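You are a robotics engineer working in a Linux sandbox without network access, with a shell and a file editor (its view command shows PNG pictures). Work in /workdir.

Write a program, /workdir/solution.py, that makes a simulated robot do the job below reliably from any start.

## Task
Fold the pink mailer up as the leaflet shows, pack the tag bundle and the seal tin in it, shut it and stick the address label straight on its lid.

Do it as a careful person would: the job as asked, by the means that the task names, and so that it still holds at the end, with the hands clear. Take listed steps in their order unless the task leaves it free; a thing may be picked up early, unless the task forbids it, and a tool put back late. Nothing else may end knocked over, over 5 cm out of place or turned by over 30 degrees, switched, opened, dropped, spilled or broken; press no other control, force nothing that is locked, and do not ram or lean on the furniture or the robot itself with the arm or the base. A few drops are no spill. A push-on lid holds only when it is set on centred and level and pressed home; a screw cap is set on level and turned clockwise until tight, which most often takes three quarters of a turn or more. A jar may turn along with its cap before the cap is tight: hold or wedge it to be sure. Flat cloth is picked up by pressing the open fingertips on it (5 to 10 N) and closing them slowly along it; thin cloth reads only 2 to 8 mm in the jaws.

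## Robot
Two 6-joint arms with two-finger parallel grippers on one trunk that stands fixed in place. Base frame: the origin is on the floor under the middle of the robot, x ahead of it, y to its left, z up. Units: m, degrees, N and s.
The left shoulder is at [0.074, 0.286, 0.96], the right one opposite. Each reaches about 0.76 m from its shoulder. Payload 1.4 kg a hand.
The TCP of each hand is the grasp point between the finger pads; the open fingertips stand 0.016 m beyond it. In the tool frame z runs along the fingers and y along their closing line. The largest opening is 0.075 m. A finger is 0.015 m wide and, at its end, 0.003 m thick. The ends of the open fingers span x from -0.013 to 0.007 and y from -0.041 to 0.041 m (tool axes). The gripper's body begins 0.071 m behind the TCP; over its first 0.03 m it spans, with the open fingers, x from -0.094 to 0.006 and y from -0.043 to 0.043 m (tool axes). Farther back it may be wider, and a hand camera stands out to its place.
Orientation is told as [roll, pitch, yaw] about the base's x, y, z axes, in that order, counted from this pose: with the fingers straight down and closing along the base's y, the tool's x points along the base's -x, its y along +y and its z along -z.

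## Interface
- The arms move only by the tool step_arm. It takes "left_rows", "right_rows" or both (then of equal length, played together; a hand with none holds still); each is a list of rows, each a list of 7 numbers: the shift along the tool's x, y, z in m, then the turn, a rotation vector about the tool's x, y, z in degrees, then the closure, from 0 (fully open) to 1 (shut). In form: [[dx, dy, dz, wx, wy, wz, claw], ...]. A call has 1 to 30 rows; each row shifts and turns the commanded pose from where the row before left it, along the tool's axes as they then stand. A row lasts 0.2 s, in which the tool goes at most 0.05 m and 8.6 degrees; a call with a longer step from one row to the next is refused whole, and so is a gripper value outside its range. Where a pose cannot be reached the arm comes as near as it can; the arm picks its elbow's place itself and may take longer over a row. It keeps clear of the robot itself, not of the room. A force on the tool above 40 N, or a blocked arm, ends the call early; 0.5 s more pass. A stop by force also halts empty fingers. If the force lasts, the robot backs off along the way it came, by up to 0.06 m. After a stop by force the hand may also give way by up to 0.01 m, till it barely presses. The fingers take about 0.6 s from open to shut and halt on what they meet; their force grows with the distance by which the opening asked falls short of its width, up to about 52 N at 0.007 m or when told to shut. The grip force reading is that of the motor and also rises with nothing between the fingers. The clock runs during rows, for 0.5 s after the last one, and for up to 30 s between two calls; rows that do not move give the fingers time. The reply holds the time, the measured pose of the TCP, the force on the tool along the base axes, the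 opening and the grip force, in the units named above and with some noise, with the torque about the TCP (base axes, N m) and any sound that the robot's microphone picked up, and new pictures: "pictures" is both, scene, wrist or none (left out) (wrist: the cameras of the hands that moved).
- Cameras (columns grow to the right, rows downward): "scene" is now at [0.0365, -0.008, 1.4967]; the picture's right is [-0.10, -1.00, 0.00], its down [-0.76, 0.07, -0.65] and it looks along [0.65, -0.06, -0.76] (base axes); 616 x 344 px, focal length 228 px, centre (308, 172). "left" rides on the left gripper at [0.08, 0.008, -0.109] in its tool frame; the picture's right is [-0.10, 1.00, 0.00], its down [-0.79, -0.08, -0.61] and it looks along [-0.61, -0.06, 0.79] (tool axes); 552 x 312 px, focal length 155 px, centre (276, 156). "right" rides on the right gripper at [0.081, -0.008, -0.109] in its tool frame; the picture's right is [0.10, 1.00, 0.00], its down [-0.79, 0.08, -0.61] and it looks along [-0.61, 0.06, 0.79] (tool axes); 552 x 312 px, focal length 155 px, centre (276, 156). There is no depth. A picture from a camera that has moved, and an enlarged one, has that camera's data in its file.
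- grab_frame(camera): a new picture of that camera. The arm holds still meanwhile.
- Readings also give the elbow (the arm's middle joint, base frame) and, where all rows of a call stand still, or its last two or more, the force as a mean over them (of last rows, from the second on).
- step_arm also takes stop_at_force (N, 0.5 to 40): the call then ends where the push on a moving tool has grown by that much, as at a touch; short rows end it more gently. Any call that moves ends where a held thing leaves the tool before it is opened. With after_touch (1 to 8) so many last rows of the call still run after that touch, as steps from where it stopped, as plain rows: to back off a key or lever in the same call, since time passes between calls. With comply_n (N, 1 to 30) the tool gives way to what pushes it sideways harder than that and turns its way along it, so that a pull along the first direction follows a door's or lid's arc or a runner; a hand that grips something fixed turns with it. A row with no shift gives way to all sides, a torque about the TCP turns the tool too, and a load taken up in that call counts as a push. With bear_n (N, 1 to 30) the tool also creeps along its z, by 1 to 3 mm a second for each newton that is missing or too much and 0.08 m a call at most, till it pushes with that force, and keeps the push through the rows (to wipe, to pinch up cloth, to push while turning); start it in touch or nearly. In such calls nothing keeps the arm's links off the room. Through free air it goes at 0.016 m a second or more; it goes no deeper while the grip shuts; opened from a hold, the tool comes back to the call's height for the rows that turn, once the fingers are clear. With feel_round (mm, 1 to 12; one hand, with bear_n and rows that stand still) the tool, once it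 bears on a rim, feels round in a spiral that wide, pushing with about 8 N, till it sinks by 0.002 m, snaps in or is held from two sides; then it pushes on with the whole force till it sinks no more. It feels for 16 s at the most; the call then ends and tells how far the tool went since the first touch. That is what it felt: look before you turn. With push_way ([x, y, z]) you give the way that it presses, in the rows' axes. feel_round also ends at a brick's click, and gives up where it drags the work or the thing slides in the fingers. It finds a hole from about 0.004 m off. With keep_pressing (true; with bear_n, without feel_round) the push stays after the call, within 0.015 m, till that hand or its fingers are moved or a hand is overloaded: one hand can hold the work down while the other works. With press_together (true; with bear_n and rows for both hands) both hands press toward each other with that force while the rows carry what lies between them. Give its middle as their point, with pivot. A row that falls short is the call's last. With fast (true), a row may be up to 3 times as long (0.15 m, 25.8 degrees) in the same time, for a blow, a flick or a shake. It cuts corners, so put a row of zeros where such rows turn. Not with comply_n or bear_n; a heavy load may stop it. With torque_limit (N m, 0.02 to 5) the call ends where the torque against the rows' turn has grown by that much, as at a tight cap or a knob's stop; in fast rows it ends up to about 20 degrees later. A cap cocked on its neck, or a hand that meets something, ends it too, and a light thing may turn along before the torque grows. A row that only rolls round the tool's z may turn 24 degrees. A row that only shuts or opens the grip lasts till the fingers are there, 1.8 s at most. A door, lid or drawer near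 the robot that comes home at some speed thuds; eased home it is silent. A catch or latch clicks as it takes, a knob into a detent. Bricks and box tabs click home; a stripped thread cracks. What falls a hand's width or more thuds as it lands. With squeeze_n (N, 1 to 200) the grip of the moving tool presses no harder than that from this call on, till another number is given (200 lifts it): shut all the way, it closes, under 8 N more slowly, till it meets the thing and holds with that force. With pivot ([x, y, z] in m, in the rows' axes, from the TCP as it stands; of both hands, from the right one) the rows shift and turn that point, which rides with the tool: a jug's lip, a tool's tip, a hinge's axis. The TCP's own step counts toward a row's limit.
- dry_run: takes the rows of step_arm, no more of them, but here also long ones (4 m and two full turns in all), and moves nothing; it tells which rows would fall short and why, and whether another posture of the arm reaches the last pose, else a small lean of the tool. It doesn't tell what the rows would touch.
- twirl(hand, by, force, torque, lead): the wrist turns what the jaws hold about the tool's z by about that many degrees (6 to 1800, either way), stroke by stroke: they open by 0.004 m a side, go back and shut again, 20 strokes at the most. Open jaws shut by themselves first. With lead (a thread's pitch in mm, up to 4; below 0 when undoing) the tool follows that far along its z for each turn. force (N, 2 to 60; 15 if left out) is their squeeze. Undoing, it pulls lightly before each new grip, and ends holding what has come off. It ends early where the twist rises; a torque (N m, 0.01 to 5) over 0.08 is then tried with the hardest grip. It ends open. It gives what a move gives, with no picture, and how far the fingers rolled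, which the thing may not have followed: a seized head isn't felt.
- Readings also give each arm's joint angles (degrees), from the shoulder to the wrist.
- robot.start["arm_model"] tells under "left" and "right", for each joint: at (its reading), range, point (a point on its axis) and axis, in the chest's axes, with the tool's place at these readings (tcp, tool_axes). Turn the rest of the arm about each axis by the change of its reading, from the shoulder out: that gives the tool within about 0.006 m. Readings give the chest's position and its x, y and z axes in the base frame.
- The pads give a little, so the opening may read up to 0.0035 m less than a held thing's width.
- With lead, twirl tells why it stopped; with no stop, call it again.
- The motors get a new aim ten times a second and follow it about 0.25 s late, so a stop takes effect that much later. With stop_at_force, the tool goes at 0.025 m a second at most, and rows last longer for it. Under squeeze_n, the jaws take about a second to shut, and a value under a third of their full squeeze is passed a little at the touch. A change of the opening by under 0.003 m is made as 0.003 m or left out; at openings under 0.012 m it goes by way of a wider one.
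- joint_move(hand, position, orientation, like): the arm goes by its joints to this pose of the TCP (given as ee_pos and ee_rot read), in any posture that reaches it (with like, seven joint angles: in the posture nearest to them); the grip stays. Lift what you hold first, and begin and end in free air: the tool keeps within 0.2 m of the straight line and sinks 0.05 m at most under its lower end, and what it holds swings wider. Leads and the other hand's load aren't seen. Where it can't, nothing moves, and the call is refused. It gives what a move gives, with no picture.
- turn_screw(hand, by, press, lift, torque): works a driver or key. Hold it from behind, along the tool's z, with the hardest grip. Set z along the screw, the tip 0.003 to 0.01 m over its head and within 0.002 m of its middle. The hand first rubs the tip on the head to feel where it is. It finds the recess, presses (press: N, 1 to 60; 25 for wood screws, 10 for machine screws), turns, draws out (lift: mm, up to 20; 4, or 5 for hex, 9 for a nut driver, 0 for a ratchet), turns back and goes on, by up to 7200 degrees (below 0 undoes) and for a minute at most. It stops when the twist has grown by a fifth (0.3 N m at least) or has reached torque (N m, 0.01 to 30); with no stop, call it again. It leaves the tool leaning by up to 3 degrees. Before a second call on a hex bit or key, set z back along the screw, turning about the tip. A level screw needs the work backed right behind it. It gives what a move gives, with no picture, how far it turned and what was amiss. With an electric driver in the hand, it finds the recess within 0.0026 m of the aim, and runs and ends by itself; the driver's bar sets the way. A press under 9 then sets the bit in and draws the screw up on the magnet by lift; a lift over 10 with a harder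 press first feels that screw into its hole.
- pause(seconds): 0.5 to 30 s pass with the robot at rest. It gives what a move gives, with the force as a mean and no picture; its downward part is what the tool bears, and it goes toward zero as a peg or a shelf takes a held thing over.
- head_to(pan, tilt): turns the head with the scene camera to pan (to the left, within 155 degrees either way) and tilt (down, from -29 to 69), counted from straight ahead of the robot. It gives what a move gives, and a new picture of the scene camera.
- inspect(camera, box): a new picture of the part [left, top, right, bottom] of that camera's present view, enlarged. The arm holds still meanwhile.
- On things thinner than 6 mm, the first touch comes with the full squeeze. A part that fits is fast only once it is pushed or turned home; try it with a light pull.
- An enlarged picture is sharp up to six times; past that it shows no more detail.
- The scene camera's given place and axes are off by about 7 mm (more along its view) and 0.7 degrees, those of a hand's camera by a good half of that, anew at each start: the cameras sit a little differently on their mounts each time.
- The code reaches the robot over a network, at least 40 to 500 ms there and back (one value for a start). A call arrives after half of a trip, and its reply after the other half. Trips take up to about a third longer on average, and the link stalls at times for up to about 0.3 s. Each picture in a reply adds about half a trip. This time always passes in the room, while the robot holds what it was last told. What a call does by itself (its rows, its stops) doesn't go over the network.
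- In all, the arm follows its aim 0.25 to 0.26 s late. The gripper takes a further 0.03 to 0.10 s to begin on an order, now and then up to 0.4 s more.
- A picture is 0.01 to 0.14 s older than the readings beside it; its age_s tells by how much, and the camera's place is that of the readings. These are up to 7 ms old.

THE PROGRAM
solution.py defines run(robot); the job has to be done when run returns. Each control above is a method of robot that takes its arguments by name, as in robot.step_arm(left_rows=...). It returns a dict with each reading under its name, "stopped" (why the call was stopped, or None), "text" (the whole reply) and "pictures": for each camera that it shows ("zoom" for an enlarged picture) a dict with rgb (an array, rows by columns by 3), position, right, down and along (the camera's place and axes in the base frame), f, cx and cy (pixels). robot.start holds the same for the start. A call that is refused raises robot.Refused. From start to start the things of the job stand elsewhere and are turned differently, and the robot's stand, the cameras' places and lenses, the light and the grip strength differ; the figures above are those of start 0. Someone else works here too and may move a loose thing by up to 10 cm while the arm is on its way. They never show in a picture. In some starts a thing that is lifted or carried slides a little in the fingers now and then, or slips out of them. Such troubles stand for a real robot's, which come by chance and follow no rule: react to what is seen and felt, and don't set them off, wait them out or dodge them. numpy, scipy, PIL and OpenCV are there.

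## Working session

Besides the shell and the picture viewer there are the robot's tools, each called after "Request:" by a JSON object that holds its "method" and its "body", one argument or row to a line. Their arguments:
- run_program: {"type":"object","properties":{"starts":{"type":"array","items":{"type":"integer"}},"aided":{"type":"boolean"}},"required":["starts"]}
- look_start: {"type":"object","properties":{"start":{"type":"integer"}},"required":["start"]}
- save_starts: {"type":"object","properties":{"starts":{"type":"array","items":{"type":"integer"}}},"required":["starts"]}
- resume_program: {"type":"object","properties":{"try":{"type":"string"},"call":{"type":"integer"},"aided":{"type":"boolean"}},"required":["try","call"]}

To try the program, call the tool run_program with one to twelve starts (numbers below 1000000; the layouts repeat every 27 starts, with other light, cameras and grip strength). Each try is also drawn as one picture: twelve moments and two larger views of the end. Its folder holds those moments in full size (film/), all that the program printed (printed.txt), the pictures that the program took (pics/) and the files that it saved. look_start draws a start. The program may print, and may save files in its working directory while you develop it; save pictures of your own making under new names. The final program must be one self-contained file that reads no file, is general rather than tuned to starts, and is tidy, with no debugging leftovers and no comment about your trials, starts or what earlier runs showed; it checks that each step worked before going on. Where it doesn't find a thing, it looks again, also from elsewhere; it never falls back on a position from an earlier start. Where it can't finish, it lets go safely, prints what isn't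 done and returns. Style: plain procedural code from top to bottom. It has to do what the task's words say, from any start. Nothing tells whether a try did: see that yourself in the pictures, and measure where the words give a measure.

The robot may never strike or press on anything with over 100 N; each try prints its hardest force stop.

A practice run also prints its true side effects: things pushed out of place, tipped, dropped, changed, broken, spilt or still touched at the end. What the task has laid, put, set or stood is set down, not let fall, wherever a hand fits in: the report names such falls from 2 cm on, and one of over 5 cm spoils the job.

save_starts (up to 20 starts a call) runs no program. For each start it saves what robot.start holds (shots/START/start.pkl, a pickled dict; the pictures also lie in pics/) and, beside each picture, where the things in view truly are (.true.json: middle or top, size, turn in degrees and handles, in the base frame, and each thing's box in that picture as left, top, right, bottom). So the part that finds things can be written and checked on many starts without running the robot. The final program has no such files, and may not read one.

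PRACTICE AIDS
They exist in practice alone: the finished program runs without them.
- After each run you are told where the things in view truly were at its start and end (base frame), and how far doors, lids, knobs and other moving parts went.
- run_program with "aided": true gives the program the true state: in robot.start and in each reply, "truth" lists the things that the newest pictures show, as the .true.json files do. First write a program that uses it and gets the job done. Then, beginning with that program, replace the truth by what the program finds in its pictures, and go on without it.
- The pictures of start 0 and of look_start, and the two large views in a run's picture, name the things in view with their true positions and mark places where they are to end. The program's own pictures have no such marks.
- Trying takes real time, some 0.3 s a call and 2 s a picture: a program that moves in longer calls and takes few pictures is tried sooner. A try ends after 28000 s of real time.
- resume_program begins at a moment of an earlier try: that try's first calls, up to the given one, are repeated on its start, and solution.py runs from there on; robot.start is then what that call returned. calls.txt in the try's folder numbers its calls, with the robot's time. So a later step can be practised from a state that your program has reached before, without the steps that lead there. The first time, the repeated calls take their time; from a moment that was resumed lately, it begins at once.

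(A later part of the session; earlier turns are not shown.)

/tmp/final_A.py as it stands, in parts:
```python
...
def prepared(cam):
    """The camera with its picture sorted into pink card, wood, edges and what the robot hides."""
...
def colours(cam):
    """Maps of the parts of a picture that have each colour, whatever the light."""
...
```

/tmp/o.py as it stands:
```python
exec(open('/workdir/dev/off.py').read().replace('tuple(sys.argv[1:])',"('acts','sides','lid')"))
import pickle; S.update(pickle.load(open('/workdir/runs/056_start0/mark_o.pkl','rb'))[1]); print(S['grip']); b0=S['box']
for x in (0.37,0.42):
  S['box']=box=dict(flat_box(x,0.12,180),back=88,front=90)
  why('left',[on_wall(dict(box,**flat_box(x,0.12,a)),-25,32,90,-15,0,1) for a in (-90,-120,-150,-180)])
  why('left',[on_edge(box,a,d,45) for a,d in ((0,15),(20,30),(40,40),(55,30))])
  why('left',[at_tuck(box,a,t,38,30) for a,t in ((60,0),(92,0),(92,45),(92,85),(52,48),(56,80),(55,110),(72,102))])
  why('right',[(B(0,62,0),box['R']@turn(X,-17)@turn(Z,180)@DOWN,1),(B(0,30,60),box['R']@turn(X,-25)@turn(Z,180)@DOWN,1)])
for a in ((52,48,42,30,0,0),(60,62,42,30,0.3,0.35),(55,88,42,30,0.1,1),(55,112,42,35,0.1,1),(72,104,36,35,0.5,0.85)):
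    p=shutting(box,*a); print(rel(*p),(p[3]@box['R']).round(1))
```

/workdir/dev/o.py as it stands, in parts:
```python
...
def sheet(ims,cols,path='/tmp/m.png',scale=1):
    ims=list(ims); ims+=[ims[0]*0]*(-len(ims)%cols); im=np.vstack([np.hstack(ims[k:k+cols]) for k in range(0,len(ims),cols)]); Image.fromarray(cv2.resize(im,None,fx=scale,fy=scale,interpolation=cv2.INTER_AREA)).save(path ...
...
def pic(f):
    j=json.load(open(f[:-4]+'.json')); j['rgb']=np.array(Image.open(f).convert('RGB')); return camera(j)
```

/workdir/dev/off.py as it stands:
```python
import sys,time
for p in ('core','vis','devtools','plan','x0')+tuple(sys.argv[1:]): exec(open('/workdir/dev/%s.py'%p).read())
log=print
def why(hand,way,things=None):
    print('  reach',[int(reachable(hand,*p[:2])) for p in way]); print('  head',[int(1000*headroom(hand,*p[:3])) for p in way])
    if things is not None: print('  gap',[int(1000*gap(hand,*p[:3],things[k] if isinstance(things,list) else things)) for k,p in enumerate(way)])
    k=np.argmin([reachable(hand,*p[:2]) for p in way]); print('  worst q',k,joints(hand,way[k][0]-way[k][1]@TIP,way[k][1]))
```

```bash
cd /workdir; cat src/f_cal.py; sed -n 1,75p src/h_acts.py
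```

```text
#= Finding the arms' flaws
def hand_camera(view,flaws):
    """The camera of a view, placed as the flawed arm truly holds it."""
    hand,cam=view['hand'],view['cam']; tip,R=view['reading']; true_tip,true_R=tip_pose(hand,true_joints(hand,joints(hand,tip,R),flaws,view['sense']))
    return dict(cam,p=true_tip+true_R@((cam['p']-tip)@R+flaws[10:13]),R=true_R@rotation(flaws[13:])@R.T@cam['R'])
def flaws_from(views,box):
    """Both arms' flaws and the blank's true place, from the hand cameras' views of the blank."""
    centre=spot(box,'base',0,50); usual=np.r_[USUAL_FLAWS,USUAL_FLAWS,0,0,0]; spread=np.r_[FLAW_SPREAD,FLAW_SPREAD,0.008,0.008,0.8]; x=np.zeros(len(usual))
    def parts(x):
        values=usual+x*spread
        return dict(left=values[:16],right=values[16:32]),np.r_[values[32:34],0,0,0,values[34]]
    def errors(x,seen):
        flaws,drift=parts(x); found=[x]
        for view,cam,doubt in seen:
            cam,expected=shifted(cam,drift,centre),hand_camera(view,flaws[view['hand']]); R=cam['R']@expected['R'].T
            found.append(np.r_[cam['p']+R@(centre-expected['p'])-centre,rotation_vector(R)]/doubt)
        return np.concatenate(found)
    for reaches in ((20,12,12,8,4,3),(8,5,3,3)):
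        flaws,drift=parts(x); seen=[]
        for view in views:
            cam=shifted(hand_camera(view,flaws[view['hand']]),-drift,centre)
            if not x.any(): cam=dict(cam,p=cam['p']+box['p']-best_places(box,cam,0.05,[0])[0]['p'])
            change,quality=fit(lambda change:(box,shifted(cam,change,centre)),np.zeros(6),[0.015]*3+[4]*3,reaches)
            if quality['agreeing']>50: seen.append((view,shifted(cam,change,centre),np.hypot(quality['doubt']/2,[0.0012]*3+[0.3]*3)))
        x=least_squares(errors,x,args=(seen,),loss='cauchy',f_scale=3,max_nfev=12).x
    flaws,drift=parts(x); sound=np.abs(errors(x,seen)[len(x):]).reshape(-1,6).max(1)<5
    counts=[sum(ok for ok,(view,*_) in zip(sound,seen) if view['hand']==hand) for hand in HANDS]
    return flaws,dict(box,p=centre+turn(Z,drift[5])@(box['p']-centre)+drift[:3],R=turn(Z,drift[5])@box['R']),min(counts)
def viewpoints(hand,centre,count,slant=25):
    """Stances of widely differing joint angles from which the hand's camera looks down on a place."""
    chance=np.random.default_rng(0); things=thinned(np.r_[around(hand),raised(card(S['box']))])
    for steep,far in ((0.72,0.32),(0.6,0.38),(0.45,0.46)):
        axes=STANCES[chance.integers(len(STANCES),size=6000)]; sight=axes@turn(Y,-slant)[:,2]
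        tips=centre-sight*chance.uniform(0.22,far,(len(axes),1))-axes@[0.08,0,-0.125]+chance.normal(0,0.03,sight.shape)
        fine=(sight[:,2]<-steep)&(tips[:,2]>DESK+0.07)&(reachable(hand,tips,axes)>10); tips,axes=tips[fine],axes[fine]
        if fine.any(): fine=(headroom(hand,tips,axes,0)>0.05)&(gap(hand,tips,axes,0,things)>0.05); tips,axes=tips[fine],axes[fine]
        if len(tips)>=3*count: break
    if len(tips)<count: raise RuntimeError('the %s hand cannot look from there'%hand)
    rays=centre-tips-axes@[0.08,0,-0.125]; q=joints(hand,tips,axes)*[2,1.5,1,1,1,0.6]; chosen=[np.argmin(rays[:,2]/np.linalg.norm(rays,axis=1)+np.abs(q[:,5])/1000)]
    while len(chosen)<count: chosen.append(cdist(q,q[chosen]).min(1).argmax())
    return [(tips[k],axes[k],0) for k in chosen]
def hand_view(hand):
    """A picture of a hand's camera, with the readings that go with it."""
    wait(0.5); picture=S['robot'].grab_frame(camera=hand)['pictures'][hand]
    return dict(hand=hand,reading=reading(hand),sense=S[hand]['sense'],cam=prepared(camera(picture)))
def seen_by(hand): return hand_camera(hand_view(hand),S[hand]['flaws'])
def rest_head(box):
    """Find how the head camera truly sits, given where the blank truly lies."""
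    S['head flaw']=(np.zeros(6),Z); cam=snapshot(*middle_of(box,S['head'])); centre=spot(box,'base',0,50)
    near=best_places(box,cam,0.06,[0])[0]; first=np.r_[box['p']-near['p'],0,0,0]
    change,quality=fit(lambda change:(box,shifted(cam,change,centre)),first,[0.03]*3+[2]*3,(12,12,8,5,3,3))
    S['head flaw']=(change,centre); log('head',change*[1e3,1e3,1e3,1,1,1],quality)
    return quality['agreeing']>100
#= Looking, and trying until it is done
def look(*moved,others=(),tilt=0.01):
    """Fit the mailer to a new picture. The creases named may have any angle."""
    guess=S['box']; others=[*others,*S.pop('maybe',())]; cam=snapshot(*middle_of(guess,S['head'])); box,quality=estimate([guess,*others],cam,moved,tilt)
    log_if(quality['share']<0.65,'poor look %.2f'%quality['share'],true_text(box))
    if quality['share']<0.65 and all(map(is_parked,HANDS)):
        lost=quality['share']<(0.5 if S['locked'] else 0.62); near=find_mailer(guess,snapshot(),90 if S['seen'] else 180) if lost else box
        others+=[slid(level(box),x,0,0) for x in (0,-0.02,0.02)[:1+2*lost]]+([] if S['locked'] else [tipped(level(guess),angle,back=angle) for angle in (15,30,45,60)]); cam=snapshot(*middle_of(near,S['head']))
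        box,quality=max([(box,quality),estimate([near,*others],cam,[*moved,*('back','lid','front')*lost],3)],key=lambda option:likeness(option[0],cam))
    # With its ears folded the front wall is hard to see, but by then its crease keeps it up.
    if max(guess['left front ear'],guess['right front ear'])>58: box['front']=max(box['front'],46)
    S['box']=box if tilt>1 or tilt_of(box)>8 else level(box); S['seen']=quality['share']>0.5
    log_look(cam,[guess,*others],moved,tilt,quality)
def check_mailer():
    """Look past the arms, whether the mailer still lies where it did."""
    before=S['box']; look()
    if S['seen'] and not lies_near(before,0.015,7): raise RuntimeError('the mailer has moved')
    S['box']=before
def put_back(hand):
    """Set what the hand carries down where it was taken."""
    stance=S[hand]['load']; S[hand]['load']=None; tip,R=S[hand]['goal']
    go(hand,(np.maximum(tip,(stance[0]+0.08)*Z-[1,1,0]),R,1)); travel(hand,lifted_by(stance,0.08,1),0.05); go(hand,lifted_by(stance,0.001,1),step=0.01,hold=1); go(hand,stance,hold=3)
def succeeds(what,action,*arguments):
    try: action(*arguments); return True
    except Exception as snag: print('While trying to %s: %s.'%(what,snag)); log('SNAG',what,':',snag); log_trace(snag); return False
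def open_up(hand):
    arm=S[hand]; go(hand,(None,None,None))
    if arm['load']: put_back(hand)
    if arm['grip'] or opening(hand)>0.003: go(hand,(None,None,0.3 if arm['grip'] else closure(opening(hand)+0.018)),hold=3,squeeze_n=200)
def withdraw(hand,outward):
    """Draw the hand back and up, with this share of a step out to its own side, and park it."""
    tip,R=S[hand]['goal']; ways=[lift*Z-R[:,2] for lift in (0,0.7,2)]+[2*Z,2*Z+X]
    ends=[tip+0.06*unit(way+(outward+more)*SIDE[hand]*Y) for more in (0,0.3) for way in ways]
    poses=[tip_pose(hand,np.clip(joints(hand,end,R),LOW+3,HIGH-3)) for end in ends]; S[hand]['grip']=None
    go(hand,(*cheapest([(trouble(hand,*pose,1,around(hand),0.04)+k/5,pose) for k,pose in enumerate(poses)])[1],None),squeeze_n=200); park(hand)
def let_go():
    """Take both hands off whatever they touch, and park them."""
    for outward in (0,0.7,2,4):
        for hand in sorted(HANDS,key=lambda hand:S[hand]['grip'] is not None):
            if not is_parked(hand): succeeds('let go',open_up,hand); succeeds('draw back',withdraw,hand,outward)
def attempt(what,action,*arguments,moved=()):
    """Act, step back and look."""
    log('==',what)
    if not (succeeds(what,action,*arguments) and succeeds('step back',park)): let_go()
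    look(*moved)
def insist(what,done,action,*arguments,moved=(),tries=4):
    for _ in range(tries):
        if done(): return
        attempt(what,action,*arguments,moved=moved)
    if not done(): raise RuntimeError('could not '+what)
def in_turn(what,choices):
    """The next of these choices each time, so that no try merely repeats the one before."""
    S['turns'].append(what)
    return choices[(S['turns'].count(what)-1)%len(choices)]
def bent(name,least): return lambda:S['seen'] and S['box'][name]>least
def set_flap(name,least,wish,action,moved):
    """Fold a flap in to the least angle, and try twice more for the wished one."""
    insist('fold the '+name,bent(name,least),at_home,action,name,moved=moved)
    for _ in range(2):
        if S['box'][name]<wish: attempt('fold the %s farther'%name,at_home,action,name,moved=moved)
#= Holding the mailer
def fingertips(claw):
    half=CORNERS/[1,2,1]; apart=Y*(0.0015+0.0375*(1-claw))
    return np.r_[half+apart,half-apart]
def best_stance(hand,tips,axes,claw,things,extra=0):
    fine=reachable(hand,tips,axes)>2; tips,axes,extra=tips[fine],axes[fine],np.broadcast_to(extra,fine.shape)[fine]
    if not fine.any(): return np.inf,None
    back=tips-0.045*axes[:,:,2]; cost=trouble(hand,tips,axes,claw,thinned(things),0.022)+extra+1+axes[:,2,2]
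    cost+=shortfall(reachable(hand,back,axes),6)+shortfall(headroom(hand,back,axes,claw),0.008); k=cost.argmin()
    return cost[k],(tips[k],axes[k],claw)
def plan_press(hand,points,things,tilts=(0,18,32,45)):
    """The shut fingertips set on one of these points."""
    axes=leanings(tilts,8); lowest=(CORNERS@axes[:,2].T).min(0)[:,None]*Z
    return cheapest([best_stance(hand,point-lowest,axes,1,things,rank/5) for rank,point in enumerate(points)])
def plan_hold(hand,spots,things):
```

```bash
cd /workdir; cat runs/109_start163/pics/562_right.json | head -c 700; echo; cat dev/o.py dev/dry.py dev/pk.py; sed -n 75,110p src/h_acts.py | grep -n "def touch_down" -A14; grep -n "def touch_down" -A14 src/*.py | cut -c1-260
```

```text
{"position": [0.4758, -0.2615, 1.0047], "right": [0.9623, 0.2525, 0.1007], "down": [0.1953, -0.8998, 0.39], "along": [0.1891, -0.3557, -0.9153], "f": 155.1, "cx": 276.0, "cy": 156.0, "age_s": 0.042}
import sys,time,pickle,glob,json,os
from PIL import Image
for p in sorted(glob.glob('/workdir/src/*.py')): exec(compile(open(p).read(),p,'exec'))
np.set_printoptions(precision=3,suppress=True,linewidth=190)
log=print
def mark(*a): pass
def draw(box,cam,k=1):
    im=cv2.resize(np.ascontiguousarray(cam['rgb']),None,fx=k,fy=k,interpolation=cv2.INTER_CUBIC)
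    for u in visible_borders(box,cam)[1]: cv2.circle(im,tuple(np.round((u+0.5)*k-0.5).astype(int)),1,(0,255,0),-1)
    return im
def sheet(ims,cols,path='/tmp/m.png',scale=1):
    ims=list(ims); ims+=[ims[0]*0]*(-len(ims)%cols); im=np.vstack([np.hstack(ims[k:k+cols]) for k in range(0,len(ims),cols)]); Image.fromarray(cv2.resize(im,None,fx=scale,fy=scale,interpolation=cv2.INTER_AREA)).save(path)
def why(hand,way,things=None):
    print('  reach',[int(reachable(hand,*p[:2])) for p in way]); print('  head',[int(1000*headroom(hand,*p[:3])) for p in way])
    if things is not None: print('  gap',[int(1000*gap(hand,*p[:3],things[k] if isinstance(things,list) else things)) for k,p in enumerate(way)])
    k=np.argmin([reachable(hand,*p[:2]) for p in way]); print('  worst q',k,joints(hand,way[k][0]-way[k][1]@TIP,way[k][1]))
def log_if(*a): pass
def restore(f):
    n,tag,st=pickle.load(open(f,'rb')); S.update(st); S.setdefault('tried',[]); S.setdefault('refused',[]); [S[h].setdefault('plate',0.164) for h in HANDS]
def rel(p,R,*_): return '(%d,%d,%d l%d,%d x%d,%d,%d)'%(*((p-S['box']['p'])@S['box']['R']*1000),*(-R[:,2]@S['box']['R']*10)[:2].round(),*(R[:,0]@S['box']['R']*10).round())
def pic(f):
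    j=json.load(open(f[:-4]+'.json')); j['rgb']=np.array(Image.open(f).convert('RGB')); return camera(j)
exec(open('/workdir/dev/o.py').read())
import re as _re
for _n in set(_re.findall(r'\blog_\w+',''.join(open(p).read() for p in glob.glob('/workdir/src/*.py')))): globals()[_n]=lambda *a,**k:None
def log_if(c,*a):
    if c and str(a[0]).startswith('!!'): print(*a)
def true_text(*a): return ''
def step(tag,f,*a,**k): f(*a,**k)
def play(aims,hold=0,**o):
    for hand,line in aims.items():
        tip,R=tip_pose(hand,S[hand]['q']); S[hand]['told']=line[-1][:2]
        S['reply'][hand+'_ee_pos']=tip-R@TIP; S['reply'][hand+'_ee_rot']=Rotation.from_matrix(R@DOWN).as_euler('xyz',degrees=True)
        S['reply'][hand+'_finger_gap']=max(GAP[0],0.075*(1-line[-1][2]))
GAP=[0.001]
def wait(s): print('wait',s)
def look(*a,**k): S.pop('maybe',0)
def start(run,tag):
    restore(glob.glob('/workdir/runs/%s/mark_%s.pkl'%(run,tag))[0]); [S[h].setdefault(k,0) for h in HANDS for k in ('rounds','misses')]
exec(open('/workdir/dev/lay.py').read())
log=lambda *a:print('   ',*a,end=';')
for k in map(int,sys.argv[1:]):
    layout_state(k); S['tried']=[]; print('layout',k)
    for name in GOODS:
        for it in range(5):
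            t=time.time(); th=S['goods'][name]; print(' ',name[:3],(th['p'][:2]*1000).round(),round(heading(th['R'])),end='')
            try: a,hand,*plan=plan_step(name)
            except RuntimeError as e: print(e); break
            st=plan[0][0][:3] if a is shove else plan[0]; print(' F%d'%-plan[0][0][3][2] if a is shove else '',end='')
            print(' ->',a.__name__,hand,(plan[-1]['p'][:2]*1000).round(),'r%d h%d g%d lean%d'%(reachable(hand,*st[:2]),1000*headroom(hand,*st),1000*gap(hand,*st,besides(name)),np.degrees(np.arccos(-st[1][2,2]))),'%.0fs'%(time.time()-t))
            S['goods'][name]=plan[-1]
            if is_inside(plan[-1]['p']): break
        S['goods'][name]=berth(name); S['packed'].add(name)
9:def touch_down(hand,stance,force,step=0.008):
10-    """Lower the hand until it bears on something; how far above the stance that is."""
11-    go(hand,[(*stance[:3],-part*force*Z) for part in (0,0.25,0.5,0.75,1)],step=step,hold=1); rise=-lag(hand)[2]
12-    for _ in range(3):
13-        if lag(hand)[2]<0.004: break
14-        go(hand,(*lifted_by(stance,rise),-force*Z),step=0.004,hold=1); rise-=lag(hand)[2]
15-    log('touch',hand,round(rise*1000))
16-    return rise
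17-def hold(hand,stance,force=11,height=0.008):
18-    hover(hand,stance,height); go(hand,[(*stance,-Z*part) for part in (0,1,1.5,*np.linspace(2.2,force,7))],step=0.004)
19-    log_lag(hand,'hold')
20-def plan_prop(hand,xs,angle,things):
21-    """Open jaws with one fingertip on the base and the other against the back wall, best nearer the far ear."""
22-    box=dict(S['box'],back=angle); normal=frames(box)['back'][0][:,2]; line=STANCES[:,:,1]@box['R']; line*=np.sign(line[:,2:]); options=[]
23-    fine=(line[:,2]>0.34)&(line[:,2]<0.6)&(line[:,1]>0.6); axes,line=STANCES[fine],line[fine]@box['R'].T; backward=box['R'][:,1]
src/h_acts.py:83:def touch_down(hand,stance,force,step=0.008):
src/h_acts.py-84-    """Lower the hand until it bears on something; how far above the stance that is."""
src/h_acts.py-85-    go(hand,[(*stance[:3],-part*force*Z) for part in (0,0.25,0.5,0.75,1)],step=step,hold=1); rise=-lag(hand)[2]
src/h_acts.py-86-    for _ in range(3):
src/h_acts.py-87-        if lag(hand)[2]<0.004: break
src/h_acts.py-88-        go(hand,(*lifted_by(stance,rise),-force*Z),step=0.004,hold=1); rise-=lag(hand)[2]
src/h_acts.py-89-    log('touch',hand,round(rise*1000))
src/h_acts.py-90-    return rise
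src/h_acts.py-91-def hold(hand,stance,force=11,height=0.008):
src/h_acts.py-92-    hover(hand,stance,height); go(hand,[(*stance,-Z*part) for part in (0,1,1.5,*np.linspace(2.2,force,7))],step=0.004)
src/h_acts.py-93-    log_lag(hand,'hold')
src/h_acts.py-94-def plan_prop(hand,xs,angle,things):
src/h_acts.py-95-    """Open jaws with one fingertip on the base and the other against the back wall, best nearer the far ear."""
src/h_acts.py-96-    box=dict(S['box'],back=angle); normal=frames(box)['back'][0][:,2]; line=STANCES[:,:,1]@box['R']; line*=np.sign(line[:,2:]); options=[]
src/h_acts.py-97-    fine=(line[:,2]>0.34)&(line[:,2]<0.6)&(line[:,1]>0.6); axes,line=STANCES[fine],line[fine]@box['R'].T; backward=box['R'][:,1]
```

```bash
cd /workdir; cat > /tmp/t1.py <<'E'
exec(open('/workdir/dev/o.py').read())
ims=[]
for f,c in [('163/pics/558_right',(318,100)),('163/pics/562_right',(297,65)),('163/pics/580_right',(297,65)),('169/pics/524_right',(296,68)),('169/pics/528_right',(258,108)),('169/pics/532_right',(295,83)),('169/pics/520_zoom',(212,215))]:
    cam=prepared(pic('/workdir/runs/109_start%s.png'%f)); m=colours(cam); u,v=c; r=55
    cut=lambda a:cv2.resize(a[max(0,v-r):max(0,v-r)+2*r,u-r:u+r],None,fx=2,fy=2)
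    ims+=[cut(cam['rgb'])]+[np.dstack([cut((m[k]*255).astype('u1'))]*3) for k in ('cream','pale','white','star')]
sheet(ims,10,scale=0.8)
E
python3 /tmp/t1.py
```

```text
(no output)
```

View /tmp/m.png

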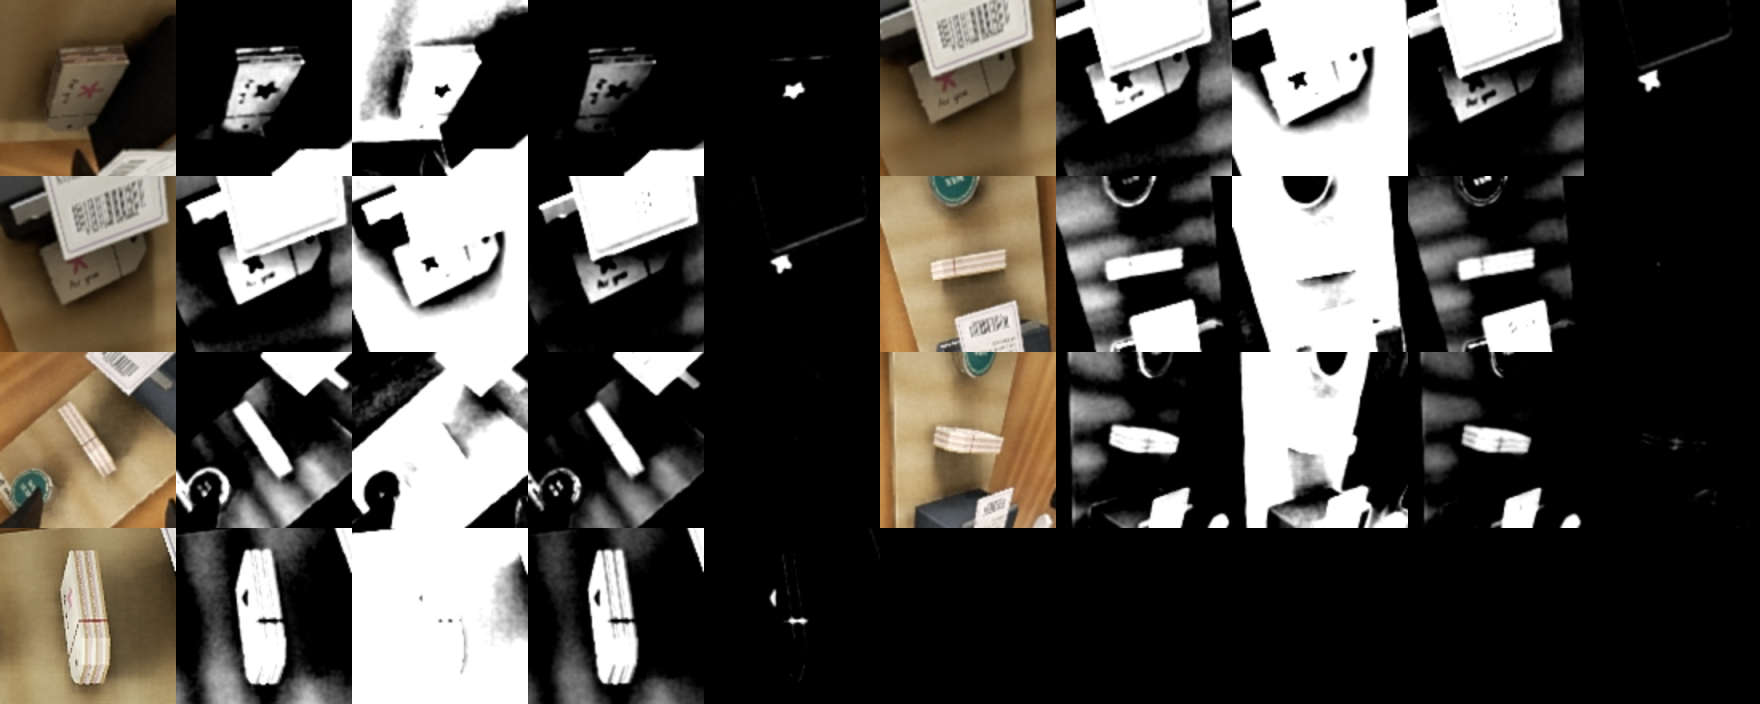

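```bash
cd /workdir; cat dev/ed.py; grep -n "def log_sight" -A8 dev/hooks.py | cut -c1-260; grep -n "GOODS\|goods_balls\|S\['goods'\]" src/*.py | grep -v "^src/j_pack" | cut -c1-200; grep -n "goods" dev/lay.py | cut -c1-260; cat src/e_plan.py
```

```text
def sub(f,a,b):
    p='/workdir/src/'+f; s=open(p).read(); assert s.count(a)==1,(f,a[:50],s.count(a)); open(p,'w').write(s.replace(a,b))
def redef(f,name,text):
    import re
    p='/workdir/src/'+f; s=open(p).read(); m=re.search(r'^def %s\(.*?(?=^\S|\Z)'%name,s,re.S|re.M); assert m,name
    open(p,'w').write(s[:m.start()]+text.lstrip('\n')+s[m.end():])
71:def log_sight(name,cam,thing):
72-    t=true_parts().get(name); log('  sight',name,(thing['p']*1000).round(),round(heading(thing['R'])),'%.2f'%thing['score'],t and ((np.array(t['centre'])*1000).round(),t['yaw'],t['tilt']))
73-    im=np.array(cam['rgb'])
74-    for u in project(cam,goods_balls(name,thing)[:,:3]-0.012*Z) if name in GOODS else project(cam,placed(thing,block((-30,0,30),(-42.5,0,42.5),[0]))): cv2.circle(im,tuple(np.round(np.clip(u,-999,9999)).astype(int)),1,(255,0,0),-1)
75-    save(im,'sight'); pickle.dump(dict(cam=light(cam),name=name,thing=thing,truth=DEV['truth'],label=S['label'],box=S['box']),open('sight%03d.pkl'%DEV['n'],'wb'))
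76-def log_label(tag):
77-    cam=snapshot(S['box']['p']+0.06*Z,0.11); save(cam['rgb'],tag); T=true_parts(); t,m=T.get('address label'),T.get('pink mailer')
78-    if t and m: log('  LABEL',tag,((np.array(t['centre'])-m['centre'])@turn(Z,m['yaw'])*1000).round(),'yaw',wrapped(t['yaw']-m['yaw'],180),'tilt',t['tilt'],t.get('foot_top_z'))
79-def log_flaws(views,before,flaws,count):
2:def layout_state(k,goods=True):
3:    restore('/workdir/runs/093_start0/mark_tag.pkl'); S['goods']={}; S['packed']=set()
10:    L=T.get('address label'); B=T.get('swap goods board'); F=T.get('label feeder')
13:        t=T.get(name); p=np.array(t['centre']) if t else placed(label,np.array([0,-d,0])); S['goods'][name]=dict(p=np.r_[p[:2],BOARD_TOP],R=turn(Z,t['yaw'] if t else L['yaw']),score=1)
#= Keeping clear
# The hand in tool axes from the fingertip: a wedge of fingers, a block, and balls behind it.
FINGER=np.array([(x,3+0.3*d,-d) for d in (0,15,35,60,85) for x in (6,0.5-0.49*d,-5-0.98*d)])/1000
BODY=np.array([(x,y,-d) for x in (6,-27,-60,-94) for y in (-43,0,43) for d in (87,117)])/1000
BALLS=np.array([(-44,0,-130),(-44,0,-160),(85,0,-133),(50,0,-150),(15,0,-155),(-44,0,-182)])/1000
RADII=np.array([33,36,25,16,18]+[40]*11)/1000
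WEDGE=np.array([(1,0,0,6),(-1,0,0.98,5),(0,1,0.3,3),(0,-1,0.3,3),(0,0,1,0),(0,0,-1,87)])/[1,1,1,1000]
CORNERS=np.array([(x,y,0) for x in (-5,6) for y in (-3,3)])/1000
NOTHING=np.zeros((0,4))
def carried(points,tip,R): return tip[...,None,:]+points@np.swapaxes(R,-1,-2)
def arm_balls(hand,tip,R):
    q=np.radians(joints(hand,tip,R)); upper,_,pitch=np.moveaxis(np.cumsum(q[...,1:4],-1),-1,0)[...,None]
    out=np.stack([np.cos(q[...,0]),np.sin(q[...,0]),0*q[...,0]],-1); near=carried(BALLS,tip,R); centre=near[...,-1,:]
    elbow=shoulder(hand)+out*(0.02+0.264*np.sin(upper))+Z*0.264*np.cos(upper); wrist=centre-0.074*(out*np.cos(pitch)-Z*np.sin(pitch))
    motor=centre+0.045*(out*np.sin(pitch)+Z*np.cos(pitch))
    arm=np.linspace(wrist,elbow,6,axis=-2),np.linspace(shoulder(hand),elbow,5,axis=-2)[...,1:4,:]
    return thick(np.concatenate([near,motor[...,None,:],*arm],-2),RADII)
def shape(hand,tip,R,claw):
    finger=FINGER+[0,0.0375*(1-claw),0]
    return np.concatenate([thick(carried(np.r_[finger,finger*[1,-1,1],BODY],tip,R)),arm_balls(hand,tip,R)],-2)
def gap(hand,tip,R,claw,things,fingers=True):
    """The distance from the hand and forearm, in one or many poses, to the nearest thing."""
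    x,y,z=np.moveaxis((things[:,:3]-tip[...,None,:])@R*1000,-1,0); y=np.abs(y); beside=y-37.5*(1-claw)
    near=np.max([x-6,-94-x,y-43,z+87,-117-z],0)
    if fingers: near=np.minimum(near,np.max([x-6,(0.98*z-5-x)/1.4,-beside,(beside-3+0.3*z)/1.04,z,-z-87],0))
    balls=arm_balls(hand,tip,R); apart=cdist(balls[...,:3].reshape(-1,3),things[:,:3]).reshape(*balls.shape[:-1],-1)
    return (np.minimum(near/1000,(apart-RADII[:,None]).min(-2))-things[:,3]).min(-1,initial=1)
def headroom(hand,tip,R,claw):
    """The distance to the robot's own mounting plate, and of all but the fingertips to the desk."""
    balls=shape(hand,tip,R,claw); x,_,z,radius=np.moveaxis(balls,-1,0); at_tip=np.linalg.norm(balls[...,:3]-tip[...,None,:],axis=-1)<0.065
    ahead,above=x-S[hand]['plate'],np.abs(z-0.825)-0.05; plate=np.hypot(np.maximum(ahead,0),np.maximum(above,0))+np.minimum(np.maximum(ahead,above),0)-radius
    return np.minimum((z-radius+at_tip).min(-1)-DESK+0.012*(tip[...,2]<DESK),plate.min(-1))
def thinned(things): return things[np.unique(np.round(things/0.012),axis=0,return_index=True)[1]]
def sweep(hand,stances):
    """The room that an arm takes up in these stances; the robot keeps widest of the wrist."""
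    balls=np.concatenate([shape(hand,*s[:3]) for s in stances]); balls[:,3]+=np.where(balls[:,3]==RADII[-1],0.024,0.01)
    return balls
def around(hand):
    """The other hand and the things on the desk."""
    other=OTHER[hand]
    return np.r_[sweep(other,[(*S[other]['goal'],S[other]['claw'])]),S['room']]
def shortfall(value,wish): return np.maximum(0,1-value/wish)**2*10
def trouble(hand,tip,R,claw,things,wish=0.02):
    """What a stance costs: nothing if it is well within reach and clear of all."""
    return shortfall(reachable(hand,tip,R),12)+3*shortfall(headroom(hand,tip,R,claw),0.02)+shortfall(gap(hand,tip,R,claw,things),wish)
def worst(hand,stances,things,wish=0.02):
    tips,axes,claws=map(np.array,zip(*[s[:3] for s in stances]))
    return max(trouble(hand,tips[claws==c],axes[claws==c],c,things,wish).max() for c in set(claws))
def cheapest(options): return min(options,key=lambda option:option[0],default=(np.inf,None))
def affordable(option,what,limit=25):
    """The plan of a (cost, plan) pair. Where nothing roomier turns up, a tighter one will do next time."""
    log(what,'cost %.1f'%option[0])
    if option[0]>limit+12*min(S['refused'].count(what),2): S['refused'].append(what); raise RuntimeError('found no room to '+what)
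    return option[1]
def leanings(tilts,rolls):
    """Tool axes that lean from straight down by these angles, to all sides and rolled all round."""
    sides=[(tilt,side) for tilt in tilts for side in np.linspace(0,360,max(1,round(tilt*0.45)),endpoint=False)]
    return np.array([rotation(tilt*turn(Z,side)[:,0])@turn(Z,roll)@DOWN for tilt,side in sides for roll in np.arange(rolls)*360/rolls])
STANCES=leanings((0,13,26,39,52,65,75),18)
def route(hand,tip,R,claw,margin):
    """Stances that lead by the joints to this one, keeping the margin except where an end lies closer."""
    things=np.r_[card(S['box']),around(hand)]; first,last=joints(hand,*S[hand]['goal']),joints(hand,tip,R); chance=np.random.default_rng(0)
    def room(q):
        pose=tip_pose(hand,q)
        return min(gap(hand,*pose,claw,things),headroom(hand,*pose,claw),pose[0][2]-DESK)
    def apart(a,b): return np.abs((b-a)*[1,1,1,0.5,0.4,0.25]).max()
    ends=[(q,room(q)) for q in (first,last)]
    def clear(q,k): return room(q)>min(margin,*(near+0.002*(1-k/400)*apart(q,end) for end,near in ends))-0.004-k*2e-5
    def free(way,k):
        steps=np.concatenate([np.linspace(a,b,int(apart(a,b)/2.5)+3)[1:-1] for a,b in zip(way,way[1:])])
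        return all(clear(q,k) for q in chance.permutation(steps))
    if free([first,last],0): return [(tip,R,claw)]
    for k in range(450):
        scatter=0.6+k/250; shares=([0.5],[0.05,0.95],[0.2],[0.8],[0.2,0.8])[k%5]
        stops=[np.clip(first+share*(last-first)+scatter*chance.normal([0,-8,-8,10,0,0],[12,10,12,15,12,10]),LOW+3,HIGH-3) for share in shares]
        if all(clear(q,k) and reachable(hand,*tip_pose(hand,q))>2 for q in stops) and free([first,*stops,last],k):
            log_if(k>100,'route',k)
            return [(*tip_pose(hand,q),claw) for q in stops]+[(tip,R,claw)]
    raise RuntimeError('found no free way for the %s hand'%hand)
def go(hand,way,**options): move({hand:way},**options)
def travel(hand,stance,margin=0.025): go(hand,route(hand,*stance[:3],margin),by_joints=True)
def drawn_back(stance,distance): return stance[0]-distance*stance[1][:,2],*stance[1:3]
def lifted_by(stance,height,claw=None): return stance[0]+height*Z,stance[1],claw or stance[2]
def back_off(hand,distance=0.045):
    stance=(*S[hand]['goal'],None); go(hand,[stance,drawn_back(stance,distance)])
def parked(hand): return np.array([0.27,0.48*SIDE[hand],1.0]),turn(Z,25*SIDE[hand])@turn(Y,-10)@DOWN,1
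def is_parked(hand): return np.linalg.norm(S[hand]['goal'][0]-parked(hand)[0])<0.001
def park(*hands):
    """Take the hands out of the way; open jaws stay open, so that they catch nothing."""
    for hand in hands or HANDS:
        if not is_parked(hand): travel(hand,(*parked(hand)[:2],S[hand]['claw']))
```

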